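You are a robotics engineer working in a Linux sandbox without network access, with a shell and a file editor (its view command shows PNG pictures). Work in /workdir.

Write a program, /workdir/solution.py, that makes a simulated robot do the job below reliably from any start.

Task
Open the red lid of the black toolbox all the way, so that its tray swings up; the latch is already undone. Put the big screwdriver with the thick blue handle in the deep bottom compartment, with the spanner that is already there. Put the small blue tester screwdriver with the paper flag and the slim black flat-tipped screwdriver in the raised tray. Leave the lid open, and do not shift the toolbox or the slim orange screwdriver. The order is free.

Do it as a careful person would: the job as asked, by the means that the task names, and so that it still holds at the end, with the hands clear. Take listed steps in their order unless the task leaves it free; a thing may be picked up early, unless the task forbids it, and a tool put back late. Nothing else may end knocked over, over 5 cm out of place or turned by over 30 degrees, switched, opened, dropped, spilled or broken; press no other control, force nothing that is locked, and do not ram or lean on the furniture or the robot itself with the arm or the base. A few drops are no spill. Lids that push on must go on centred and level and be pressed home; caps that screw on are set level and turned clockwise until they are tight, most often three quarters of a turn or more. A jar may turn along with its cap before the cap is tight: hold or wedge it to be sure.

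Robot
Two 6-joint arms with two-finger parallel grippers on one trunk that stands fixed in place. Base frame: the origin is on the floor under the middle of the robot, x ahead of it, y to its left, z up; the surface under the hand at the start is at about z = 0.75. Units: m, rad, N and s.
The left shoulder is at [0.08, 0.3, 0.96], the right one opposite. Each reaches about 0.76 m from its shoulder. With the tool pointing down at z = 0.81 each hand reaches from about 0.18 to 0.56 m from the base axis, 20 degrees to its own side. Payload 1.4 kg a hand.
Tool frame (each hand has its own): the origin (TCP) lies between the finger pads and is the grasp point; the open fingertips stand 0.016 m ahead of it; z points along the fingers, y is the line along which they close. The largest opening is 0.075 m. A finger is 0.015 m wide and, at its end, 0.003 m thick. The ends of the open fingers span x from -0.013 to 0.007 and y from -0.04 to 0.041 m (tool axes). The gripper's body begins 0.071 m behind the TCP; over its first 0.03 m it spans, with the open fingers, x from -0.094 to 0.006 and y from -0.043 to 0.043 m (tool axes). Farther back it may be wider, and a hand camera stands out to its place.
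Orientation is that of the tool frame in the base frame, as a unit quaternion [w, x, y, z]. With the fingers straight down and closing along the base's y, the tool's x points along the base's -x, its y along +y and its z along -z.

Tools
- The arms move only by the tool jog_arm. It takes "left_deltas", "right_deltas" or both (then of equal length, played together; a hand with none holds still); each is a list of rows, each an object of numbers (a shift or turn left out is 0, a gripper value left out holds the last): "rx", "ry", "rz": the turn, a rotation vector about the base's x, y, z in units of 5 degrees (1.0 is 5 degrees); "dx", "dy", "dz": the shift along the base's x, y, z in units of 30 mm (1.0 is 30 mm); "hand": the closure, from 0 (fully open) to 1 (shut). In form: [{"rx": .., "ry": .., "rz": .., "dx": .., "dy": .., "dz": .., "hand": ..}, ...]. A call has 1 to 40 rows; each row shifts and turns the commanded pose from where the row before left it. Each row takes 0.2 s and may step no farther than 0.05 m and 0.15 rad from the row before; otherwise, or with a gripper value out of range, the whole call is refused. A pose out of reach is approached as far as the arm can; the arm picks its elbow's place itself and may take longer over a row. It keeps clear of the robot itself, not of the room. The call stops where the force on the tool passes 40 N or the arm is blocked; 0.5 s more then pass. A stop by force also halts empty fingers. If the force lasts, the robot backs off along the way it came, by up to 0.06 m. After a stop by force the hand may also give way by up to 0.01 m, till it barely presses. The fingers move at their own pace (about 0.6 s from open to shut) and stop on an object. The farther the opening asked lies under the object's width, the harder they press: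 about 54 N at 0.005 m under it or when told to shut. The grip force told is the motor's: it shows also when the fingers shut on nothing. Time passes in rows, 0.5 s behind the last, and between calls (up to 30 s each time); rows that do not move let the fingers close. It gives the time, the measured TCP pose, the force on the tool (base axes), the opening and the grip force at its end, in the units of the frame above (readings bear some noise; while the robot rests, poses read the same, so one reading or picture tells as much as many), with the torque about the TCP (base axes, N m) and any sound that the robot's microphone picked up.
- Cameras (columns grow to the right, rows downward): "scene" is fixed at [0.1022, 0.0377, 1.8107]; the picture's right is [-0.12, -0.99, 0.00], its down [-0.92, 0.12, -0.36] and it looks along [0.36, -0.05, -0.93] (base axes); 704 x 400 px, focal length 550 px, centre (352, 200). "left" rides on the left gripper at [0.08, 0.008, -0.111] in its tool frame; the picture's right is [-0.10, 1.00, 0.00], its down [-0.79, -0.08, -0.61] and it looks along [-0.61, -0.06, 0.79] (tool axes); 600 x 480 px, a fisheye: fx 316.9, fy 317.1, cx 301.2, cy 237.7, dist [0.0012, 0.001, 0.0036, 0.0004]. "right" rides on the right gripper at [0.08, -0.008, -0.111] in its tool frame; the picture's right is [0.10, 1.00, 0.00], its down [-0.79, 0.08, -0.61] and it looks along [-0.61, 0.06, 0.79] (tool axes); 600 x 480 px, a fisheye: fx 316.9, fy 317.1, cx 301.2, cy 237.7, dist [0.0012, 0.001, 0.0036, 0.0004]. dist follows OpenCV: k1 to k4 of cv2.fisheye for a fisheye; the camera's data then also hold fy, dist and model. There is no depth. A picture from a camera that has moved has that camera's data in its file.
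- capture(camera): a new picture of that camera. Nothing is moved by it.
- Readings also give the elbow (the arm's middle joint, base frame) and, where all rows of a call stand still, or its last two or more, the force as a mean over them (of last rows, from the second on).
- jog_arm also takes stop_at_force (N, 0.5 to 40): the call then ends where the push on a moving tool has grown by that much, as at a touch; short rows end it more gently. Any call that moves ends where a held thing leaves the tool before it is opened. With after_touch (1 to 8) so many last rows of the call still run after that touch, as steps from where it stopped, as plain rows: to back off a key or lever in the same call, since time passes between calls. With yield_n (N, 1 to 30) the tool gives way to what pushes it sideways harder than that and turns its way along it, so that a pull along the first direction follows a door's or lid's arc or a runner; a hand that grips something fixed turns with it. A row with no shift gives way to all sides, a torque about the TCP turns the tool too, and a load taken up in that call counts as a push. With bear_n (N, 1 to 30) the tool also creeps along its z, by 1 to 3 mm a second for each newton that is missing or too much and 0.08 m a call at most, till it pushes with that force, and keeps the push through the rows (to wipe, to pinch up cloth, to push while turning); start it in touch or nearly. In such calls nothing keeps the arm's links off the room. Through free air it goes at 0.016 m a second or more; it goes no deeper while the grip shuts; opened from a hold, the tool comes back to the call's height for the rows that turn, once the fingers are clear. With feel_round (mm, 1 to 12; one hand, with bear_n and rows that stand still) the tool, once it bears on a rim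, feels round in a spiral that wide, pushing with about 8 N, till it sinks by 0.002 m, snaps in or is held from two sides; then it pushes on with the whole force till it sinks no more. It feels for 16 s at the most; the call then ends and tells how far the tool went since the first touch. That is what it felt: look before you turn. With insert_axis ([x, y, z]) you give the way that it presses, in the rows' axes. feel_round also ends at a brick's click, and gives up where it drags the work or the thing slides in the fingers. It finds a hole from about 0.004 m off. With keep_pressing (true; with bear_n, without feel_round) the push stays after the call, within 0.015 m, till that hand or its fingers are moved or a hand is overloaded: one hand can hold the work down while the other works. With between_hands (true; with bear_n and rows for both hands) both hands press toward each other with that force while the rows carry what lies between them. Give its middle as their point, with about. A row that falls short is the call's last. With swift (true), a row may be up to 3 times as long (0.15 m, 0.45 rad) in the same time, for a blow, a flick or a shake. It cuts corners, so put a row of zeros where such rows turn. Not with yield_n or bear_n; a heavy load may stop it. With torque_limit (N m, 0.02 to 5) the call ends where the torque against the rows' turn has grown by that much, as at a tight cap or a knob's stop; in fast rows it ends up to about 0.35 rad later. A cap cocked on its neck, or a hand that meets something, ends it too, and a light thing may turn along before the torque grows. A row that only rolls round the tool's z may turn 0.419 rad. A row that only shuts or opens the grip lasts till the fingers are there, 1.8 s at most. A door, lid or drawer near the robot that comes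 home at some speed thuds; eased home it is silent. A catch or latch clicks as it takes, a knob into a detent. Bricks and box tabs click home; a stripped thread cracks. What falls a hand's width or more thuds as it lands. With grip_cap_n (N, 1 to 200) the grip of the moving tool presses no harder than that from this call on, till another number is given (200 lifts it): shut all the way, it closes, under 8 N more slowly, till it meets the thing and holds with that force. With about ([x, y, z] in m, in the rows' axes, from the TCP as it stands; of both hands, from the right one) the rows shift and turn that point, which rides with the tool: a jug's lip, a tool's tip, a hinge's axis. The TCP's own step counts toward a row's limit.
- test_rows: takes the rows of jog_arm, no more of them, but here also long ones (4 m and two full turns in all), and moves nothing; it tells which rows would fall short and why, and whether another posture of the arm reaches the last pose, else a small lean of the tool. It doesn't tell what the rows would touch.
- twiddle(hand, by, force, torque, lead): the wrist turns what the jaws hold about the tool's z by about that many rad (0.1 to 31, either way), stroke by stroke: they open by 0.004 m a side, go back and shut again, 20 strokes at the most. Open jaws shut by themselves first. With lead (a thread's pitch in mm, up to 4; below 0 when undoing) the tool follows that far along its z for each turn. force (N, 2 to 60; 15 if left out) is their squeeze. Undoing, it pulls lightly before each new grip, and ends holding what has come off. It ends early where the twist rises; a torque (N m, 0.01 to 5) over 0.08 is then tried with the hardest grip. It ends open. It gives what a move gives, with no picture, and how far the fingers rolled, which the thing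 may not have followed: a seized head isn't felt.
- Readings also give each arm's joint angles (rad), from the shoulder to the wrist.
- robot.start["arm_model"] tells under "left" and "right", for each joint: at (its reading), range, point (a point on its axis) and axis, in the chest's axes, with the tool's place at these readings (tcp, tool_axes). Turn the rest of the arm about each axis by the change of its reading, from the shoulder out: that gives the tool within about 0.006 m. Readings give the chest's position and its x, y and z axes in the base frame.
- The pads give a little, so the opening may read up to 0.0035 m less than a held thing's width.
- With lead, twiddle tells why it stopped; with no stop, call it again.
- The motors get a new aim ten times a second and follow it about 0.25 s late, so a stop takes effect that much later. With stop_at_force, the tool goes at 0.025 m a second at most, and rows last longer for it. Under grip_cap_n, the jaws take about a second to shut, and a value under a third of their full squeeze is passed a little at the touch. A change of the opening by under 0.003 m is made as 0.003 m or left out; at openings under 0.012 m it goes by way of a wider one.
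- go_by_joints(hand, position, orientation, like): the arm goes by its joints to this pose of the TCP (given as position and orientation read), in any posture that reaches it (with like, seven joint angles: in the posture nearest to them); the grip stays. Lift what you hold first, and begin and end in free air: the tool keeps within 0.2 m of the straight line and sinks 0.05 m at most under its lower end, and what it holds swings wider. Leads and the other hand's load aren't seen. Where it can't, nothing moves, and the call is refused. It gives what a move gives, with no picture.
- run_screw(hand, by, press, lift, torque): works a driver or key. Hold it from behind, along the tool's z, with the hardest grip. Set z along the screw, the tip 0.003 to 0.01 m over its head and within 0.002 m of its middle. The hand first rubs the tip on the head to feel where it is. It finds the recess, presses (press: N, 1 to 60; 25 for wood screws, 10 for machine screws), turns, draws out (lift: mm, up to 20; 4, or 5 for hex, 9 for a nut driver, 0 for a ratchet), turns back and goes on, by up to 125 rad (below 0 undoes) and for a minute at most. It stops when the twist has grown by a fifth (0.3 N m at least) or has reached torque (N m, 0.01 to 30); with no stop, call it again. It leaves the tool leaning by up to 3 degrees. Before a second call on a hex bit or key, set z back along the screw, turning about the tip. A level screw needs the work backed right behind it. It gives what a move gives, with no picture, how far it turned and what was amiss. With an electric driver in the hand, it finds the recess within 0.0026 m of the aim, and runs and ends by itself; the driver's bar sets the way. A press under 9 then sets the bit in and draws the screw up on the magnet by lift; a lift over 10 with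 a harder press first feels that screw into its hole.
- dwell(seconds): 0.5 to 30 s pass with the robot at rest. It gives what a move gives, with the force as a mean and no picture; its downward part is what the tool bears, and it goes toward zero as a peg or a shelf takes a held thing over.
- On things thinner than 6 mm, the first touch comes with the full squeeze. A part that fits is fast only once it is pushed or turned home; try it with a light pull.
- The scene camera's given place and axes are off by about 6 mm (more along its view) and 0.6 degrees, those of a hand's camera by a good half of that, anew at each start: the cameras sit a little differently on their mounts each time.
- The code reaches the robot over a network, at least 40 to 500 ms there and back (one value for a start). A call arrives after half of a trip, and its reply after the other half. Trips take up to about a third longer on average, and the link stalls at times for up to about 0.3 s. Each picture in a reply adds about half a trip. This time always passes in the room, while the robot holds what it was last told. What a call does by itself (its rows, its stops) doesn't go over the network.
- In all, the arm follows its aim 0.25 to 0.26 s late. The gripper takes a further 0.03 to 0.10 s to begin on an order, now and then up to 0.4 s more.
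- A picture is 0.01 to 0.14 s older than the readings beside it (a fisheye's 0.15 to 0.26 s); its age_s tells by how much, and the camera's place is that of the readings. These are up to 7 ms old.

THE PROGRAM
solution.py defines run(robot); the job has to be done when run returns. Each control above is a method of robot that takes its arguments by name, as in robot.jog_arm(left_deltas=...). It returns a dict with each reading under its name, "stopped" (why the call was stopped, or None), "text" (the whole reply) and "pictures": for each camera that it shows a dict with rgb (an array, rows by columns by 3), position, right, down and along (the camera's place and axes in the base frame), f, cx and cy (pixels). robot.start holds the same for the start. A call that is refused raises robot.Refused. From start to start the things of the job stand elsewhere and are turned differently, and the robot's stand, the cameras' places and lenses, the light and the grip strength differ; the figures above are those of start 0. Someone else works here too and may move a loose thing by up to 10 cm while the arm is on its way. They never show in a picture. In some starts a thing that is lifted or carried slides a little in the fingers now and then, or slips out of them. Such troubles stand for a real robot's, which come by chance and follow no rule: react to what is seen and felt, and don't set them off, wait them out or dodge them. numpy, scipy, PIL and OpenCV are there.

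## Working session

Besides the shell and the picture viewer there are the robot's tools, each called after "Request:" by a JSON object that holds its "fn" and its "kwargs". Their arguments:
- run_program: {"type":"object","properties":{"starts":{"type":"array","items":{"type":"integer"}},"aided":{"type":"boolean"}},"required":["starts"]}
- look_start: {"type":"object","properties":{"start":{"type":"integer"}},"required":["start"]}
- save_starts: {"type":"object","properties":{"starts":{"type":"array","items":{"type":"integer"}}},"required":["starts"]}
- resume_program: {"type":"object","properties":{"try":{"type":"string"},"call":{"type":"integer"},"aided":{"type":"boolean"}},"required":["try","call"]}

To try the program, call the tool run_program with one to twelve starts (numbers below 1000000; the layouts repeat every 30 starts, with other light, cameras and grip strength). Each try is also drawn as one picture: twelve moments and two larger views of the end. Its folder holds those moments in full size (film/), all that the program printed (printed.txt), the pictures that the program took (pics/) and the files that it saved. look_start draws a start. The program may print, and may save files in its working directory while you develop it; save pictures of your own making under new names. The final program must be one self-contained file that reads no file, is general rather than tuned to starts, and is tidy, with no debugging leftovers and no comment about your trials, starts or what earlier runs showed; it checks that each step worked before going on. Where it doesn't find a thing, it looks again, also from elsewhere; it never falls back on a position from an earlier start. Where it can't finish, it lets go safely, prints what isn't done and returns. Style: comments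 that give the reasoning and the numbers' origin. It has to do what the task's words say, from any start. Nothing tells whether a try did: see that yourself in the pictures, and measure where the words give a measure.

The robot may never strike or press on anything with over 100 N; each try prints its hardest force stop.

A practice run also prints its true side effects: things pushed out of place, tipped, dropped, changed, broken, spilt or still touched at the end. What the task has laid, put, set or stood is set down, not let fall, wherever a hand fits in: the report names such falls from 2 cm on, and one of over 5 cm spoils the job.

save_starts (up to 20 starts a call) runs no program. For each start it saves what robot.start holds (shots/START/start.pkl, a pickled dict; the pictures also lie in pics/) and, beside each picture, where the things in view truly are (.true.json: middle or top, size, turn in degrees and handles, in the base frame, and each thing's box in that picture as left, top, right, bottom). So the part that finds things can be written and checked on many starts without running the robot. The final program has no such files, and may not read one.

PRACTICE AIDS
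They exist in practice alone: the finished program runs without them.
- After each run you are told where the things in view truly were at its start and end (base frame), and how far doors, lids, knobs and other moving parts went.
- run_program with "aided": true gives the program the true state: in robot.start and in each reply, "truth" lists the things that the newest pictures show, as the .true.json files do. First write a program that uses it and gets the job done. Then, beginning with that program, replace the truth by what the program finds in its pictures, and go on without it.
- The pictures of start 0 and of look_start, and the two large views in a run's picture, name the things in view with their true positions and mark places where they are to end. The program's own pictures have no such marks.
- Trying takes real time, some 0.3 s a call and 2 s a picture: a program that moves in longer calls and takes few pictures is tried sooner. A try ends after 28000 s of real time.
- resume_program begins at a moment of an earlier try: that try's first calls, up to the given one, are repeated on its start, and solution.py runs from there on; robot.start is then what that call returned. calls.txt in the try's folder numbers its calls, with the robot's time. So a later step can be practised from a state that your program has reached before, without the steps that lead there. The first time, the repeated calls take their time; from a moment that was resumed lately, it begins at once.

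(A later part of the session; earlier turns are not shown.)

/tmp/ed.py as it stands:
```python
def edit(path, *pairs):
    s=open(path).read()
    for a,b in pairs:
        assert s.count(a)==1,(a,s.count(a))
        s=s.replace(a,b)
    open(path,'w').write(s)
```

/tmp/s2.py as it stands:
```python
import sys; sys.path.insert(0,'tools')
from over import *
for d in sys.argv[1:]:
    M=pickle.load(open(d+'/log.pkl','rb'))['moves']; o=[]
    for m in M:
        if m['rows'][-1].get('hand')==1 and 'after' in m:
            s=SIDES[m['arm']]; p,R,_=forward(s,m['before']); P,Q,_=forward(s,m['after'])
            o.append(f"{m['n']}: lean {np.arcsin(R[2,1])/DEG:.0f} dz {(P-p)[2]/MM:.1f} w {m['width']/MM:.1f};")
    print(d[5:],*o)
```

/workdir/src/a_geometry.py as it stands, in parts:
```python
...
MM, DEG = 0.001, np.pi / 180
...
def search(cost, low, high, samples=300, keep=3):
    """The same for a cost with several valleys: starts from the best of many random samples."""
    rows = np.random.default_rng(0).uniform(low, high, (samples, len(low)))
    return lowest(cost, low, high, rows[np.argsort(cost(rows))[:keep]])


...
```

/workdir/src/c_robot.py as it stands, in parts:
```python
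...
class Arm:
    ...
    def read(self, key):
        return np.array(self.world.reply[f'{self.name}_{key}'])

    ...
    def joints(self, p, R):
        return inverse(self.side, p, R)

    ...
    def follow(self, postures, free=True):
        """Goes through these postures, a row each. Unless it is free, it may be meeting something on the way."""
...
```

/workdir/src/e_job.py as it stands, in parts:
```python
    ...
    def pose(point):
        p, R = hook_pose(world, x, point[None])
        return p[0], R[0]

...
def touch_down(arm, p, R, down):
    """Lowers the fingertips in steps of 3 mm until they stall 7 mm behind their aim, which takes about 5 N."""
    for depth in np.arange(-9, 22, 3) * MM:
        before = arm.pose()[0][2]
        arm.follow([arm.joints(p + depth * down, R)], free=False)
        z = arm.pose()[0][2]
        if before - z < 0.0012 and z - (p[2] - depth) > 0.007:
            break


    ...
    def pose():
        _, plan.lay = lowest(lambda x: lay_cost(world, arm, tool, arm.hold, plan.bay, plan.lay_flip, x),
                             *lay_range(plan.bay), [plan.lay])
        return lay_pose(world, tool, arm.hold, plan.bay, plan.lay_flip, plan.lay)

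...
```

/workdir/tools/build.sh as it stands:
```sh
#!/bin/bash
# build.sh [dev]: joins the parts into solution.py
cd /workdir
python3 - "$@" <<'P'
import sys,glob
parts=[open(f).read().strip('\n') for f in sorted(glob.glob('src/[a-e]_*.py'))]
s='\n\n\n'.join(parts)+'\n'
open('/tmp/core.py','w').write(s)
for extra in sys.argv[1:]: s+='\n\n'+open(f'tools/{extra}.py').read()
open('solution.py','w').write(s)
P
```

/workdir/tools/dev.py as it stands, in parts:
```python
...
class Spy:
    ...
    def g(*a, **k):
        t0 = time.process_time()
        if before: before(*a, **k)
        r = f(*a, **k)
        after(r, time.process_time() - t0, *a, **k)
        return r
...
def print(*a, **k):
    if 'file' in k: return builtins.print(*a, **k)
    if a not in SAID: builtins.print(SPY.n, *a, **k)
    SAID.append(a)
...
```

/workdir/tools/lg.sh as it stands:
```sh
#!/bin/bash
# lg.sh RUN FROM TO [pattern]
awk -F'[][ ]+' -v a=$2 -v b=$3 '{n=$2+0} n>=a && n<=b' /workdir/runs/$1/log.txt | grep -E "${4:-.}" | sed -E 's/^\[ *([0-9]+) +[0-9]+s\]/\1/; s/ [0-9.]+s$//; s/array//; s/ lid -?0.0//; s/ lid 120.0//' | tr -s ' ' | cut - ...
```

Request:
{"fn": "run_program", "kwargs": {"starts": [66,71,81,74,60,72], "aided": true}}

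```text
start 66: the program ran to its end; ended at 311 s after 153 calls; force stops 0; side effects: none; picture: runs/029_start66/film.png
truly, at the start (base frame, m): toolbox lid middle [0.589, -0.16, 0.871], turned to -0.0 degrees (shut 0.0, open 120.0); big cross-head screwdriver middle [0.583, 0.035, 0.76], turned 20.0 degrees; mains tester screwdriver middle [0.67, -0.402, 0.756], turned 61.0 degrees; toolbox tray inside top [0.596, -0.185, 0.834], turned -90.0 degrees; slim flat screwdriver middle [0.656, 0.122, 0.755], turned 158.0 degrees; toolbox latch middle [0.512, -0.16, 0.81], turned to 160.0 degrees (shut 0.0, open 160.0); toolbox middle [0.586, -0.16, 0.797], turned -90.0 degrees; toolbox handle middle [0.618, -0.16, 0.88], turned to -0.0 degrees (shut 0.0, open 90.0); tester flag label middle [0.696, -0.396, 0.754], turned to 4.0 degrees (shut 0.0, open 170.0); slim cross-head screwdriver middle [0.658, -0.56, 0.755], turned 0.0 degrees
truly, at the end (base frame, m): toolbox lid middle [0.724, -0.16, 0.897], turned to 120.0 degrees (shut 0.0, open 120.0); big cross-head screwdriver middle [0.558, -0.156, 0.763], turned 84.0 degrees; toolbox bottom top [0.578, -0.16, 0.754], turned -90.0 degrees; mains tester screwdriver middle [0.656, -0.222, 0.876], turned 92.0 degrees; toolbox tray inside top [0.671, -0.185, 0.862], turned -90.0 degrees; slim flat screwdriver middle [0.691, -0.169, 0.867], turned 92.0 degrees
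truly, parts that move: toolbox lid turns from 0 (shut) to 120 (open) degrees: -0 at the start, -0 to 120 on the way, 120 at the end; toolbox latch turns from 0 (shut) to 160 (open) degrees: 160 at the start, 160 to 160 on the way, 160 at the end; toolbox handle turns from 0 (shut) to 90 (open) degrees: -0 at the start, -0 to -0 on the way, 0 at the end; tester flag label turns from 0 (shut) to 170 (open) degrees: 4 at the start, -5.6 to 4 on the way, -5.6 at the end; left tray link turns from 0 (shut) to 120 (open) degrees: 120 at the start, 120 to 120 on the way, 120 at the end; toolbox tray turns from 0 (shut) to 120 (open) degrees: 120 at the start, 120 to 120 on the way, 120 at the end; right tray link turns from 0 (shut) to 120 (open) degrees: 120 at the start, 120 to 120 on the way, 120 at the end
129 Setback: the blue tester was missed.
149 FAULT the blue tester 0.83 [  81.3 -107.4  203.6]
151 Setback: dropped on purpose.
151 Setback: the blue tester has left the hand.
153 Done: the lid is open and the screwdrivers are in their places.
153 END cpu 45

start 71: the program ran to its end; ended at 249 s after 113 calls; force stops 0; side effects: none; picture: runs/029_start71/film.png
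truly, at the start (base frame, m): toolbox lid middle [0.53, -0.05, 0.871], turned to -0.0 degrees (shut 0.0, open 120.0); big cross-head screwdriver middle [0.441, 0.226, 0.76], turned -90.0 degrees; mains tester screwdriver middle [0.549, -0.359, 0.756], turned -135.0 degrees; toolbox tray inside top [0.537, -0.075, 0.834], turned -90.0 degrees; slim flat screwdriver middle [0.641, 0.292, 0.755], turned 86.0 degrees; tester flag label middle [0.522, -0.357, 0.754], turned to 4.0 degrees (shut 0.0, open 170.0); toolbox latch middle [0.453, -0.05, 0.81], turned to 160.0 degrees (shut 0.0, open 160.0); slim cross-head screwdriver middle [0.599, -0.45, 0.755], turned 0.0 degrees; toolbox handle middle [0.559, -0.05, 0.88], turned to -0.0 degrees (shut 0.0, open 90.0); toolbox middle [0.527, -0.05, 0.797], turned -90.0 degrees
truly, at the end (base frame, m): toolbox lid middle [0.665, -0.05, 0.897], turned to 120.0 degrees (shut 0.0, open 120.0); big cross-head screwdriver middle [0.5, -0.038, 0.763], turned -96.0 degrees; toolbox bottom top [0.519, -0.05, 0.754], turned -90.0 degrees; mains tester screwdriver middle [0.608, -0.079, 0.868], turned 93.0 degrees; toolbox tray inside top [0.612, -0.075, 0.862], turned -90.0 degrees; slim flat screwdriver middle [0.634, -0.013, 0.867], turned -85.0 degrees
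truly, parts that move: toolbox lid turns from 0 (shut) to 120 (open) degrees: -0 at the start, -0 to 120 on the way, 120 at the end; tester flag label turns from 0 (shut) to 170 (open) degrees: 4 at the start, -9.8 to 4.1 on the way, -9.8 at the end; toolbox latch turns from 0 (shut) to 160 (open) degrees: 160 at the start, 160 to 160 on the way, 160 at the end; toolbox handle turns from 0 (shut) to 90 (open) degrees: -0 at the start, -0 to -0 on the way, 0 at the end; left tray link turns from 0 (shut) to 120 (open) degrees: 120 at the start, 120 to 120 on the way, 120 at the end; toolbox tray turns from 0 (shut) to 120 (open) degrees: 120 at the start, 120 to 120 on the way, 120 at the end; right tray link turns from 0 (shut) to 120 (open) degrees: 120 at the start, 120 to 120 on the way, 120 at the end
80 FAULT the slim black screwdriver 0.88 [ 87.7  83.3 240.4]
82 Setback: dropped on purpose.
82 Setback: the slim black screwdriver has left the hand.
113 Done: the lid is open and the screwdrivers are in their places.
113 END cpu 26

start 81: the program ran to its end; ended at 267 s after 133 calls; force stops 0; side effects: none; picture: runs/029_start81/film.png
truly, at the start (base frame, m): toolbox lid middle [0.492, 0.0, 0.871], turned to -0.0 degrees (shut 0.0, open 120.0); big cross-head screwdriver middle [0.403, 0.276, 0.76], turned -90.0 degrees; mains tester screwdriver middle [0.471, -0.25, 0.756], turned 0.0 degrees; toolbox tray inside top [0.499, -0.025, 0.834], turned -90.0 degrees; slim flat screwdriver middle [0.618, 0.305, 0.755], turned -88.0 degrees; tester flag label middle [0.489, -0.27, 0.754], turned to 4.0 degrees (shut 0.0, open 170.0); toolbox latch middle [0.415, 0.0, 0.81], turned to 160.0 degrees (shut 0.0, open 160.0); toolbox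 handle middle [0.521, 0.0, 0.88], turned to -0.0 degrees (shut 0.0, open 90.0); toolbox middle [0.489, 0.0, 0.797], turned -90.0 degrees
truly, at the end (base frame, m): toolbox lid middle [0.627, 0.0, 0.897], turned to 120.0 degrees (shut 0.0, open 120.0); big cross-head screwdriver middle [0.474, 0.003, 0.768], turned -89.0 degrees; toolbox bottom top [0.481, 0.0, 0.754], turned -90.0 degrees; mains tester screwdriver middle [0.588, -0.025, 0.868], turned 88.0 degrees; toolbox tray inside top [0.574, -0.025, 0.862], turned -90.0 degrees; slim flat screwdriver middle [0.561, -0.014, 0.867], turned -97.0 degrees
truly, parts that move: toolbox lid turns from 0 (shut) to 120 (open) degrees: -0 at the start, -0 to 120 on the way, 120 at the end; tester flag label turns from 0 (shut) to 170 (open) degrees: 4 at the start, -66.9 to 4 on the way, -66.9 at the end; toolbox latch turns from 0 (shut) to 160 (open) degrees: 160 at the start, 160 to 160 on the way, 160 at the end; toolbox handle turns from 0 (shut) to 90 (open) degrees: -0 at the start, -0 to -0 on the way, 0 at the end; toolbox tray turns from 0 (shut) to 120 (open) degrees: 120 at the start, 120 to 120 on the way, 120 at the end; left tray link turns from 0 (shut) to 120 (open) degrees: 120 at the start, 120 to 120 on the way, 120 at the end; right tray link turns from 0 (shut) to 120 (open) degrees: 120 at the start, 120 to 120 on the way, 120 at the end
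133 Done: the lid is open and the screwdrivers are in their places.
133 END cpu 30

start 74: the program ran to its end; ended at 275 s after 147 calls; force stops 0; side effects: none; picture: runs/029_start74/film.png
truly, at the start (base frame, m): toolbox lid middle [0.539, 0.029, 0.871], turned to -0.0 degrees (shut 0.0, open 120.0); big cross-head screwdriver middle [0.516, 0.237, 0.76], turned 168.0 degrees; mains tester screwdriver middle [0.611, -0.263, 0.756], turned 41.0 degrees; toolbox tray inside top [0.546, 0.004, 0.834], turned -90.0 degrees; slim flat screwdriver middle [0.568, 0.35, 0.755], turned 117.0 degrees; slim cross-head screwdriver middle [0.608, -0.371, 0.755], turned 0.0 degrees; tester flag label middle [0.638, -0.267, 0.754], turned to 4.0 degrees (shut 0.0, open 170.0); toolbox latch middle [0.462, 0.029, 0.81], turned to 160.0 degrees (shut 0.0, open 160.0); toolbox handle middle [0.568, 0.029, 0.88], turned to -0.0 degrees (shut 0.0, open 90.0); toolbox middle [0.536, 0.029, 0.797], turned -90.0 degrees; right cable port cover middle [0.8, -0.399, 0.738], turned -90.0 degrees
truly, at the end (base frame, m): toolbox lid middle [0.674, 0.029, 0.897], turned to 120.0 degrees (shut 0.0, open 120.0); big cross-head screwdriver middle [0.517, 0.051, 0.765], turned 80.0 degrees; toolbox bottom top [0.528, 0.029, 0.754], turned -90.0 degrees; mains tester screwdriver middle [0.634, 0.006, 0.868], turned 91.0 degrees; toolbox tray inside top [0.621, 0.004, 0.862], turned -90.0 degrees; slim flat screwdriver middle [0.615, 0.013, 0.867], turned -94.0 degrees
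truly, parts that move: toolbox lid turns from 0 (shut) to 120 (open) degrees: -0 at the start, -0 to 120 on the way, 120 at the end; tester flag label turns from 0 (shut) to 170 (open) degrees: 4 at the start, 3.7 to 4.1 on the way, 3.7 at the end; toolbox latch turns from 0 (shut) to 160 (open) degrees: 160 at the start, 160 to 160 on the way, 160 at the end; toolbox handle turns from 0 (shut) to 90 (open) degrees: -0 at the start, -0 to -0 on the way, 0 at the end; toolbox tray turns from 0 (shut) to 120 (open) degrees: 120 at the start, 120 to 120 on the way, 120 at the end; right tray link turns from 0 (shut) to 120 (open) degrees: 120 at the start, 120 to 120 on the way, 120 at the end; left tray link turns from 0 (shut) to 120 (open) degrees: 120 at the start, 120 to 120 on the way, 120 at the end
147 Done: the lid is open and the screwdrivers are in their places.
147 END cpu 31

start 60: the program ran to its end; ended at 213 s after 115 calls; force stops 0; side effects: none; picture: runs/029_start60/film.png
truly, at the start (base frame, m): toolbox lid middle [0.539, -0.033, 0.871], turned to -0.0 degrees (shut 0.0, open 120.0); big cross-head screwdriver middle [0.484, 0.204, 0.76], turned -2.0 degrees; mains tester screwdriver middle [0.473, -0.285, 0.756], turned -125.0 degrees; toolbox tray inside top [0.546, -0.058, 0.834], turned -90.0 degrees; slim flat screwdriver middle [0.571, 0.314, 0.755], turned 85.0 degrees; tester flag label middle [0.446, -0.289, 0.754], turned to 4.0 degrees (shut 0.0, open 170.0); slim cross-head screwdriver middle [0.608, -0.433, 0.755], turned 0.0 degrees; toolbox latch middle [0.462, -0.033, 0.81], turned to 160.0 degrees (shut 0.0, open 160.0); toolbox handle middle [0.568, -0.033, 0.88], turned to -0.0 degrees (shut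 0.0, open 90.0); toolbox middle [0.536, -0.033, 0.797], turned -90.0 degrees
truly, at the end (base frame, m): toolbox lid middle [0.673, -0.033, 0.897], turned to 120.0 degrees (shut 0.0, open 120.0); big cross-head screwdriver middle [0.519, -0.024, 0.768], turned -87.0 degrees; toolbox bottom top [0.527, -0.033, 0.754], turned -90.0 degrees; mains tester screwdriver middle [0.468, -0.307, 0.756], turned -124.0 degrees; toolbox tray inside top [0.621, -0.058, 0.862], turned -90.0 degrees; slim flat screwdriver middle [0.641, -0.05, 0.867], turned -94.0 degrees; tester flag label middle [0.441, -0.311, 0.753], turned to 4.2 degrees (shut 0.0, open 170.0); right tray link middle [0.58, -0.163, 0.851], turned to 120.0 degrees (shut 0.0, open 120.0); slim cross-head screwdriver middle [0.608, -0.433, 0.755], turned 0.0 degrees; adjustable spanner middle [0.542, -0.033, 0.761], turned -90.0 degrees; toolbox latch middle [0.461, -0.033, 0.81], turned to 160.0 degrees (shut 0.0, open 160.0); toolbox middle [0.535, -0.033, 0.797], turned -90.0 degrees; toolbox tray middle [0.621, -0.029, 0.866], turned to 120.0 degrees (shut 0.0, open 120.0); right cable port cover middle [0.8, -0.449, 0.738], turned -90.0 degrees; left tray link middle [0.58, 0.097, 0.851], turned to 120.0 degrees (shut 0.0, open 120.0); steel parts dish middle [0.38, 0.94, 0.762], turned -90.0 degrees
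truly, parts that move: toolbox lid turns from 0 (shut) to 120 (open) degrees: -0 at the start, -0 to 120 on the way, 120 at the end; tester flag label turns from 0 (shut) to 170 (open) degrees: 4 at the start, 4 to 4.2 on the way, 4.2 at the end; toolbox latch turns from 0 (shut) to 160 (open) degrees: 160 at the start, 160 to 160 on the way, 160 at the end; toolbox handle turns from 0 (shut) to 90 (open) degrees: -0 at the start, -0 to -0 on the way, 0 at the end; toolbox tray turns from 0 (shut) to 120 (open) degrees: 120 at the start, 120 to 120 on the way, 120 at the end; right tray link turns from 0 (shut) to 120 (open) degrees: 120 at the start, 120 to 120 on the way, 120 at the end; left tray link turns from 0 (shut) to 120 (open) degrees: 120 at the start, 120 to 120 on the way, 120 at the end
112 Setback: stuck on purpose.
115 Not done: the blue tester was not seen in its place.
115 END cpu 28

start 72: the program ran to its end; ended at 299 s after 132 calls; force stops 0; side effects: none; picture: runs/029_start72/film.png
truly, at the start (base frame, m): toolbox lid middle [0.539, 0.011, 0.871], turned to -0.0 degrees (shut 0.0, open 120.0); big cross-head screwdriver middle [0.502, 0.29, 0.76], turned -114.0 degrees; mains tester screwdriver middle [0.519, -0.256, 0.756], turned -109.0 degrees; toolbox tray inside top [0.546, -0.014, 0.834], turned -90.0 degrees; slim flat screwdriver middle [0.619, 0.257, 0.755], turned 76.0 degrees; tester flag label middle [0.494, -0.267, 0.754], turned to 4.0 degrees (shut 0.0, open 170.0); slim cross-head screwdriver middle [0.608, -0.389, 0.755], turned 0.0 degrees; toolbox latch middle [0.462, 0.011, 0.81], turned to 160.0 degrees (shut 0.0, open 160.0); toolbox handle middle [0.568, 0.011, 0.88], turned to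 -0.0 degrees (shut 0.0, open 90.0); toolbox middle [0.536, 0.011, 0.797], turned -90.0 degrees; right cable port cover middle [0.8, -0.399, 0.738], turned -90.0 degrees
truly, at the end (base frame, m): toolbox lid middle [0.674, 0.011, 0.897], turned to 120.0 degrees (shut 0.0, open 120.0); big cross-head screwdriver middle [0.509, 0.031, 0.763], turned 79.0 degrees; toolbox bottom top [0.528, 0.011, 0.754], turned -90.0 degrees; mains tester screwdriver middle [0.622, -0.025, 0.868], turned -89.0 degrees; toolbox tray inside top [0.621, -0.014, 0.862], turned -90.0 degrees; slim flat screwdriver middle [0.641, 0.009, 0.867], turned 92.0 degrees
truly, parts that move: toolbox lid turns from 0 (shut) to 120 (open) degrees: -0 at the start, -0 to 120 on the way, 120 at the end; tester flag label turns from 0 (shut) to 170 (open) degrees: 4 at the start, -117.5 to 4.1 on the way, -117.5 at the end; toolbox latch turns from 0 (shut) to 160 (open) degrees: 160 at the start, 160 to 160 on the way, 160 at the end; toolbox handle turns from 0 (shut) to 90 (open) degrees: -0 at the start, -0 to 0.1 on the way, 0.1 at the end; toolbox tray turns from 0 (shut) to 120 (open) degrees: 120 at the start, 120 to 120 on the way, 120 at the end; right tray link turns from 0 (shut) to 120 (open) degrees: 120 at the start, 120 to 120 on the way, 120 at the end; left tray link turns from 0 (shut) to 120 (open) degrees: 120 at the start, 120 to 120 on the way, 120 at the end
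55 Setback: the toolbox is not where it was expected.
70 Setback: the slim black screwdriver is not where it was seen.
102 Setback: the blue tester is not where it was seen.
132 Done: the lid is open and the screwdrivers are in their places.
132 END cpu 39
```

```bash
cd /workdir; W=190 tools/lg.sh 029_start66 112 148 'PLAN|SETB|spot (left|right)|sight|touch|opening|held|fit (left|right)|rows 1 ' | uniq; python /tmp/s2.py runs/029_start66 runs/027_start66
```

```text
112 opening 20.6 -> 20.6 force 0.1
115 PLAN the blue tester: right cost 5.6 flips 10 grasp [-4.9 15.4 -1.1] tray [ 90.3 -24.1 9.2 1.7 4.3 -27.9]
116 opening 34.0 -> 33.6 force 0.0
118 fit right open=True good 0 share 0.00 box err [-17.3 -0.8 0.6] tcp [ 45.6 -270.4 54.8] moved [0. 0. 0.] err [-11.3 10.1 -0.4 53.3 8.4 46.5]
118 spot right blue teste table 0.93 (([ 654.9, -410.5, 757. ]), 63) err [-15.1 -8.5 1. ] 2.0
118 sight True tcp moved [-2.5 2.3 -3.9] tool moved [-0.1 -1.9 0. ] err [-3.3 1.7 1. ]
121 right rows 1 to [ 55. -273.2 31.7] off [-2.3 -0.8 -3.3] [0.2 0.5 0. ] F [-8.6 3.3 0.4] w 33.6
122 right rows 1 to [ 55. -273.2 31.7] off [1.1 0.6 0.1] [-0.1 -0.2 0.2] F [ 4.2 -2.2 -1.4] w 33.6
123 right rows 1 to [ 56.5 -273.9 25.7] off [ 2.3 -2.2 4.6] [-0.1 -0.6 -0.2] F [-3. 1.8 0.4] w 33.6
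124 right rows 1 to [ 57.2 -274.3 22.7] off [-0.6 0.2 -4. ] [0.1 0.3 0.1] F [ 9.8 -2.2 -1.1] w 33.6
125 right rows 1 to [ 58. -274.7 19.7] off [ 5.6 -2. 9.6] [-0.3 -1.1 0. ] F [ 7.1 -2.4 0. ] w 33.6
125 touch [ 4.9 -1.6 12.6]
127 opening 0.0 -> 0.0 force 38.9
128 opening 34.0 -> 34.0 force 0.1
129 SETBACK the blue tester was missed
133 fit right open=True good 11 share 0.26 box err [-17.4 -0.9 0.5] tcp [ 43.3 -263.4 155.6] moved [ 0.8 -1.3 -0.2] err [-11.6 11.4 0.3 50.8 6. 46.7]
133 spot right blue teste table 0.87 (([ 665.9, -410.3, 757. ]), 72) err [-14.1 -5.3 1. ] 1.4
133 PLAN the blue tester: right cost 7.4 flips 00 grasp [ 13.9 -22. -1.7] tray [ 90.2 -21.2 8.9 1.8 3.9 -27.8]
134 opening 34.0 -> 34.0 force 0.2
136 fit right open=True good 0 share 0.00 box err [-17.6 -1.2 0.6] tcp [ 58.4 -287. 52.6] moved [0. 0. 0.] err [-11. 9.7 2.4 53.5 8.3 46.1]
136 spot right blue teste table 0.90 (([ 665.9, -410.8, 757. ]), 72) err [-14.1 -5.8 1. ] 1.3
136 sight True tcp moved [0. 0.1 0. ] tool moved [ 0.1 -0.2 0. ] err [-4.6 -2.6 1. ]
139 right rows 1 to [ 73.3 -281.3 27. ] off [ 0.4 -0.7 -0.8] [-0. -0. 0.2] F [-0.4 -0.6 0.3] w 34.0
140 right rows 1 to [ 74.5 -281.7 24. ] off [ 0.5 -0.6 0.5] [-0.1 -0. -0. ] F [-9.3 2.5 0.9] w 34.0
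141 right rows 1 to [ 75.6 -282. 21. ] off [ 1.2 -0.8 0.2] [-0. -0.2 0.1] F [-10. 1.7 1.2] w 34.0
142 right rows 1 to [ 76.8 -282.4 18. ] off [ 0.7 -0.2 2.8] [-0. -0.2 0.1] F [-15.3 3.1 1.6] w 34.0
143 right rows 1 to [ 77.9 -282.8 15. ] off [ 0.4 -1.4 6. ] [-0. 0. 0.] F [-9.3 1.9 2.5] w 34.0
144 right rows 1 to [ 79.1 -283.2 12. ] off [-0.3 -0.6 8.5] [-0.1 -0. -0. ] F [-8.1 1.3 3.6] w 34.0
144 touch [ 2. -1.3 2.5]
146 opening 0.0 -> 12.0 force 49.6
148 fit right open=True good 0 share 0.00 box err [-17.6 -1.2 0.6] tcp [ 63.1 -287.1 50.5] moved [0. 0. 0.] err [-10.9 9.5 2.5 53.6 8.4 46. ]
148 held off [-6.1 3.7 4.8] tilt 8 model 0 yaw 2 w 11.9
029_start66 52: lean -24 dz -0.1 w 22.7; 79: lean -1 dz 0.0 w 10.5; 104: lean 2 dz 0.0 w 10.6; 127: lean 20 dz 9.9 w 0.0; 146: lean -26 dz -0.4 w 12.0; 151: lean -34 dz -0.2 w 0.0;
027_start66 51: lean -24 dz 0.3 w 23.0; 80: lean -1 dz 0.0 w 10.5; 105: lean 6 dz 0.2 w 10.6; 130: lean 20 dz 0.3 w 12.0; 135: lean 34 dz -1.0 w 0.0;
```

```bash
cd /workdir; cat > /tmp/e8.py <<'EOF'
exec(open('/tmp/ed.py').read())
edit('src/e_job.py',
("""    for depth in np.arange(-9, 22, 3) * MM:
        before = arm.pose()[0][2]
        arm.follow([arm.joints(p + depth * down, R)], free=False)
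        z = arm.pose()[0][2]
        if before - z < 0.0012 and z - (p[2] - depth) > 0.007:
            break
""","""    aimed, reached = -0.012, p[2] - arm.pose()[0][2]    # depths under p
    while aimed < 0.02:
        before, aimed = reached, max(aimed, reached) + 0.003        # a joint that breaks free may run ahead
        arm.follow([arm.joints(p + aimed * down, R)], free=False)
        reached = p[2] - arm.pose()[0][2]
        if abs(reached - before) < 0.0012 and aimed - reached > 0.007:
            break
"""))
EOF
python /tmp/e8.py; python - <<'EOF'
import glob,re,numpy as np
rows=[]
for f in sorted(glob.glob('/workdir/runs/02[3-9]*/log.txt')):
    z=None; lags=[]
    for l in open(f):
        m=re.search(r'rows 1 to .* off \[([^\]]*)\]',l)
        if m: lags.append(float(m[1].split()[2]))
        m=re.search(r'touch \[([^\]]*)\]',l)
        if m: z=float(m[1].split()[2]); lg=lags[-6:]
        m=re.search(r'PLAN the (\w+).*grasp \[([^\]]*)\]',l)
        if m: name,g=m[1],m[2].split()
        m=re.search(r'opening 0.0 -> ([\d.]+)',l)
        if m and z is not None: rows.append((name,float(m[1]),z,g[0],g[1],f[14:-8],l[1:4],lg)); z=None
print(len(rows),np.percentile([r[2] for r in rows],[0,5,25,50,75,95,100]))
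for r in sorted(rows,key=lambda r:-r[2])[:6]: print(*r)
for n in ('big','slim','blue'):
    w=sorted([r for r in rows if r[0]==n],key=lambda r:r[1]); print(n,[r[1] for r in w][::4])
    for r in w[:5]: print('   ',*r)
EOF
```

```text
146 [-10.     -3.975  -2.475  -0.65    1.075   4.975  12.6  ]
blue 0.0 12.6 -4.9 15.4 029_start66 127 [9.7, -3.3, 0.1, 4.6, -4.0, 9.6]
slim 9.0 7.6 25.7 -20.2 024_start40  88 [3.5, 0.5, 2.6, 2.3, 5.1, 7.6]
big 23.0 6.1 24.1 25.2 025_start20  49 [1.2, 0.9, 1.1, 2.8, 6.1, 9.1]
slim 9.2 5.8 9.3 -20.1 027_start62  74 [-0.2, 0.1, 0.9, 3.4, 6.0, 8.8]
big 22.7 5.7 21.8 24.7 028_start778820  53 [0.5, -0.0, -0.4, 2.8, 5.6, 8.7]
slim 9.2 5.5 2.6 -19.9 027_start62  93 [8.8, 2.8, 0.3, 3.0, 5.8, 8.5]
big [22.7, 23.0, 25.0, 25.5, 25.5, 25.7, 25.8, 25.8, 26.0, 26.0, 26.1, 26.3, 26.4, 26.7]
    big 22.7 5.7 21.8 24.7 028_start778820  53 [0.5, -0.0, -0.4, 2.8, 5.6, 8.7]
    big 22.7 4.5 31.6 -26.7 029_start66  52 [0.4, 4.9, 4.9, 5.5, 5.3, 7.5]
    big 22.9 3.5 39. -17.2 024_start49  72 [-1.1, -0.7, 1.0, 3.6, 6.6, 9.5]
    big 23.0 6.1 24.1 25.2 025_start20  49 [1.2, 0.9, 1.1, 2.8, 6.1, 9.1]
    big 23.0 4.9 31.7 -25.9 027_start66  51 [1.1, 6.2, 6.3, 2.4, 5.8, 7.9]
slim [9.0, 9.2, 9.5, 10.1, 10.3, 10.4, 10.4, 10.4, 10.5, 10.5, 10.6, 10.6, 10.7]
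    slim 9.0 7.6 25.7 -20.2 024_start40  88 [3.5, 0.5, 2.6, 2.3, 5.1, 7.6]
    slim 9.2 5.8 9.3 -20.1 027_start62  74 [-0.2, 0.1, 0.9, 3.4, 6.0, 8.8]
    slim 9.2 5.5 2.6 -19.9 027_start62  93 [8.8, 2.8, 0.3, 3.0, 5.8, 8.5]
    slim 9.2 -0.6 -7.3 14.4 027_start71  73 [0.8, 1.3, -0.1, 2.4, 4.9, 8.4]
    slim 9.2 1.4 27. -17.4 028_start834820  87 [2.1, 2.9, -0.1, 3.5, 4.6, 7.4]
blue [0.0, 13.3, 13.5, 13.6, 13.6, 13.7, 13.7, 13.7, 13.8, 13.8, 13.9]
    blue 0.0 12.6 -4.9 15.4 029_start66 127 [9.7, -3.3, 0.1, 4.6, -4.0, 9.6]
    blue 12.0 -0.7 -6.6 15.3 027_start66 130 [-0.8, -1.4, 0.9, 2.8, 5.4, 8.3]
    blue 12.0 2.5 13.9 -22. 029_start66 146 [-0.8, 0.5, 0.2, 2.8, 6.0, 8.5]
    blue 13.1 0.6 8.2 -12.3 028_start268853 172 [-0.0, 2.0, 0.9, 4.3, 6.8, 9.6]
    blue 13.3 -0.3 26.1 4.1 026_start26 101 [-1.4, -1.8, 1.8, 3.2, 6.1, 8.7]
```

```bash
cd /workdir; awk 'length>120{print FILENAME":"FNR":"$0}' src/*.py | cut -c5-; tools/build.sh; python - <<'EOF'
import ast,re
s=open('/workdir/solution.py').read(); t=ast.parse(s)
names=set()
for n in ast.walk(t):
    if isinstance(n,(ast.FunctionDef,ast.ClassDef)): names.add(n.name)
    elif isinstance(n,ast.Name) and isinstance(n.ctx,ast.Store): names.add(n.id)
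    elif isinstance(n,ast.Attribute) and isinstance(n.ctx,ast.Store): names.add(n.attr)
    elif isinstance(n,ast.alias): names.add(n.asname or n.name)
    elif isinstance(n,ast.arg): names.add(n.arg)
print('once:',[n for n in names if len(re.findall(r'\b'+n+r'\b',s))<2])
print('nodoc:',[n.name for n in ast.walk(t) if isinstance(n,(ast.FunctionDef,ast.ClassDef)) and not ast.get_docstring(n) and n.end_lineno-n.lineno>5])
EOF
```

```text
a_geometry.py:151:    """Distance to the robot's own platform, shoulders and mast. Its controller keeps the hand up to 0.07 m from these."""
a_geometry.py:209:    [47, 120, -126, 126, 109, 112], [20, 60, 126, 136, 80, 122]]) * MM                                  # its floor, links
a_geometry.py:229:# Behind the spanner a handle would roll under the tray. The tray has room for two side by side, and bits at its left end.
a_geometry.py:249:            dx, dy, dz = (np.maximum(block[2 * k] - points[..., k], points[..., k] - block[2 * k + 1]) for k in range(3))
b_vision.py:16:        self.hue = self.chroma - abs(rgb[..., 1] - rgb[..., 2]) / (rgb[..., 0] + 6)     # the lid's rim over 0.25, wood under 0.1
b_vision.py:33:        return vec(lens['cx'] + lens['f'] * scale * c[..., 0], lens['cy'] + lens.get('fy', lens['f']) * scale * c[..., 1])
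b_vision.py:40:        return np.stack([map_coordinates(image[..., k], at, order=order, mode='nearest') for k in range(image.shape[2])], -1)
b_vision.py:104:            clear = (before - after) / 4 * (chroma[:, :-2 * half] > 0.38) * (level[:, 2 * half:] < 0.4 * level[:, :-2 * half])
b_vision.py:146:    """A convex part of the toolbox, stacked from rounded rectangles: (half length in x, in y, corner radius, z) in mm."""
b_vision.py:168:        return a + (at % 1)[:, None] * (b - a), unit(b - a), outward * np.sign(outward @ (eye - self.corners.mean(0)))[:, None]
b_vision.py:278:# A screwdriver in full view has a likeness of 0.65 to 0.9. Half hidden it has less, and so have seams and small dark things.
c_robot.py:99:            # A joint that is to move is aimed ahead by what friction makes it trail. The shoulder's grows with its load.
c_robot.py:175:        """Whether it lies where it belongs, with neither end out over a wall by more than the 8 mm that a view may err."""
c_robot.py:292:                for box in (find_box(view, self.solids[is_open]), self.x[:3] if self.is_found else None) if box is not None]
d_plan.py:95:        cost += 20 * np.tanh((abs(handle[:, :1] - np.array(bay.lanes) * MM).min(-1) / 0.04) ** 2)     # a wish, not a must
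d_plan.py:210:    plans = [(*search(lambda x: cost(arm, x), [-0.55, -0.55, 80 * DEG, roll], [0.55, 0.55, 90 * DEG, roll], 100, 1), arm)
d_plan.py:239:        short = (over(wanted - gaps).max(-1) / 0.007) ** 2 + (over(np.minimum(wanted, 0.013) - gaps).max(-1) / 0.0006) ** 2
e_job.py:7:WORK_AREA = np.array([[x, y, TABLE] for x in (0.21, 0.8) for y in (-0.8, 0.8)])     # from the table's edge to beyond reach
e_job.py:53:    _, q, arm = min(((*view_posture(world, arm, target, 0.28, 85 * DEG), arm) for arm in world.arms), key=lambda v: v[0])
e_job.py:323:    undone += [f'{tool.name} was not seen in its place' for tool in world.tools if tool.goal and not world.is_stowed(tool)]
e_job.py:324:    print(f'Not done: {"; ".join(undone)}.' if undone else 'Done: the lid is open and the screwdrivers are in their places.')
once: ['__call__']
nodoc: ['grasp_cost', 'lay_cost', 'plan_carry', 'plan_hook', 'find_on_table', 'open_lid', 'take', 'lay', 'run', 'to_blocks', '__init__', 'project', '__init__', '__init__', 'send', '__init__']
```

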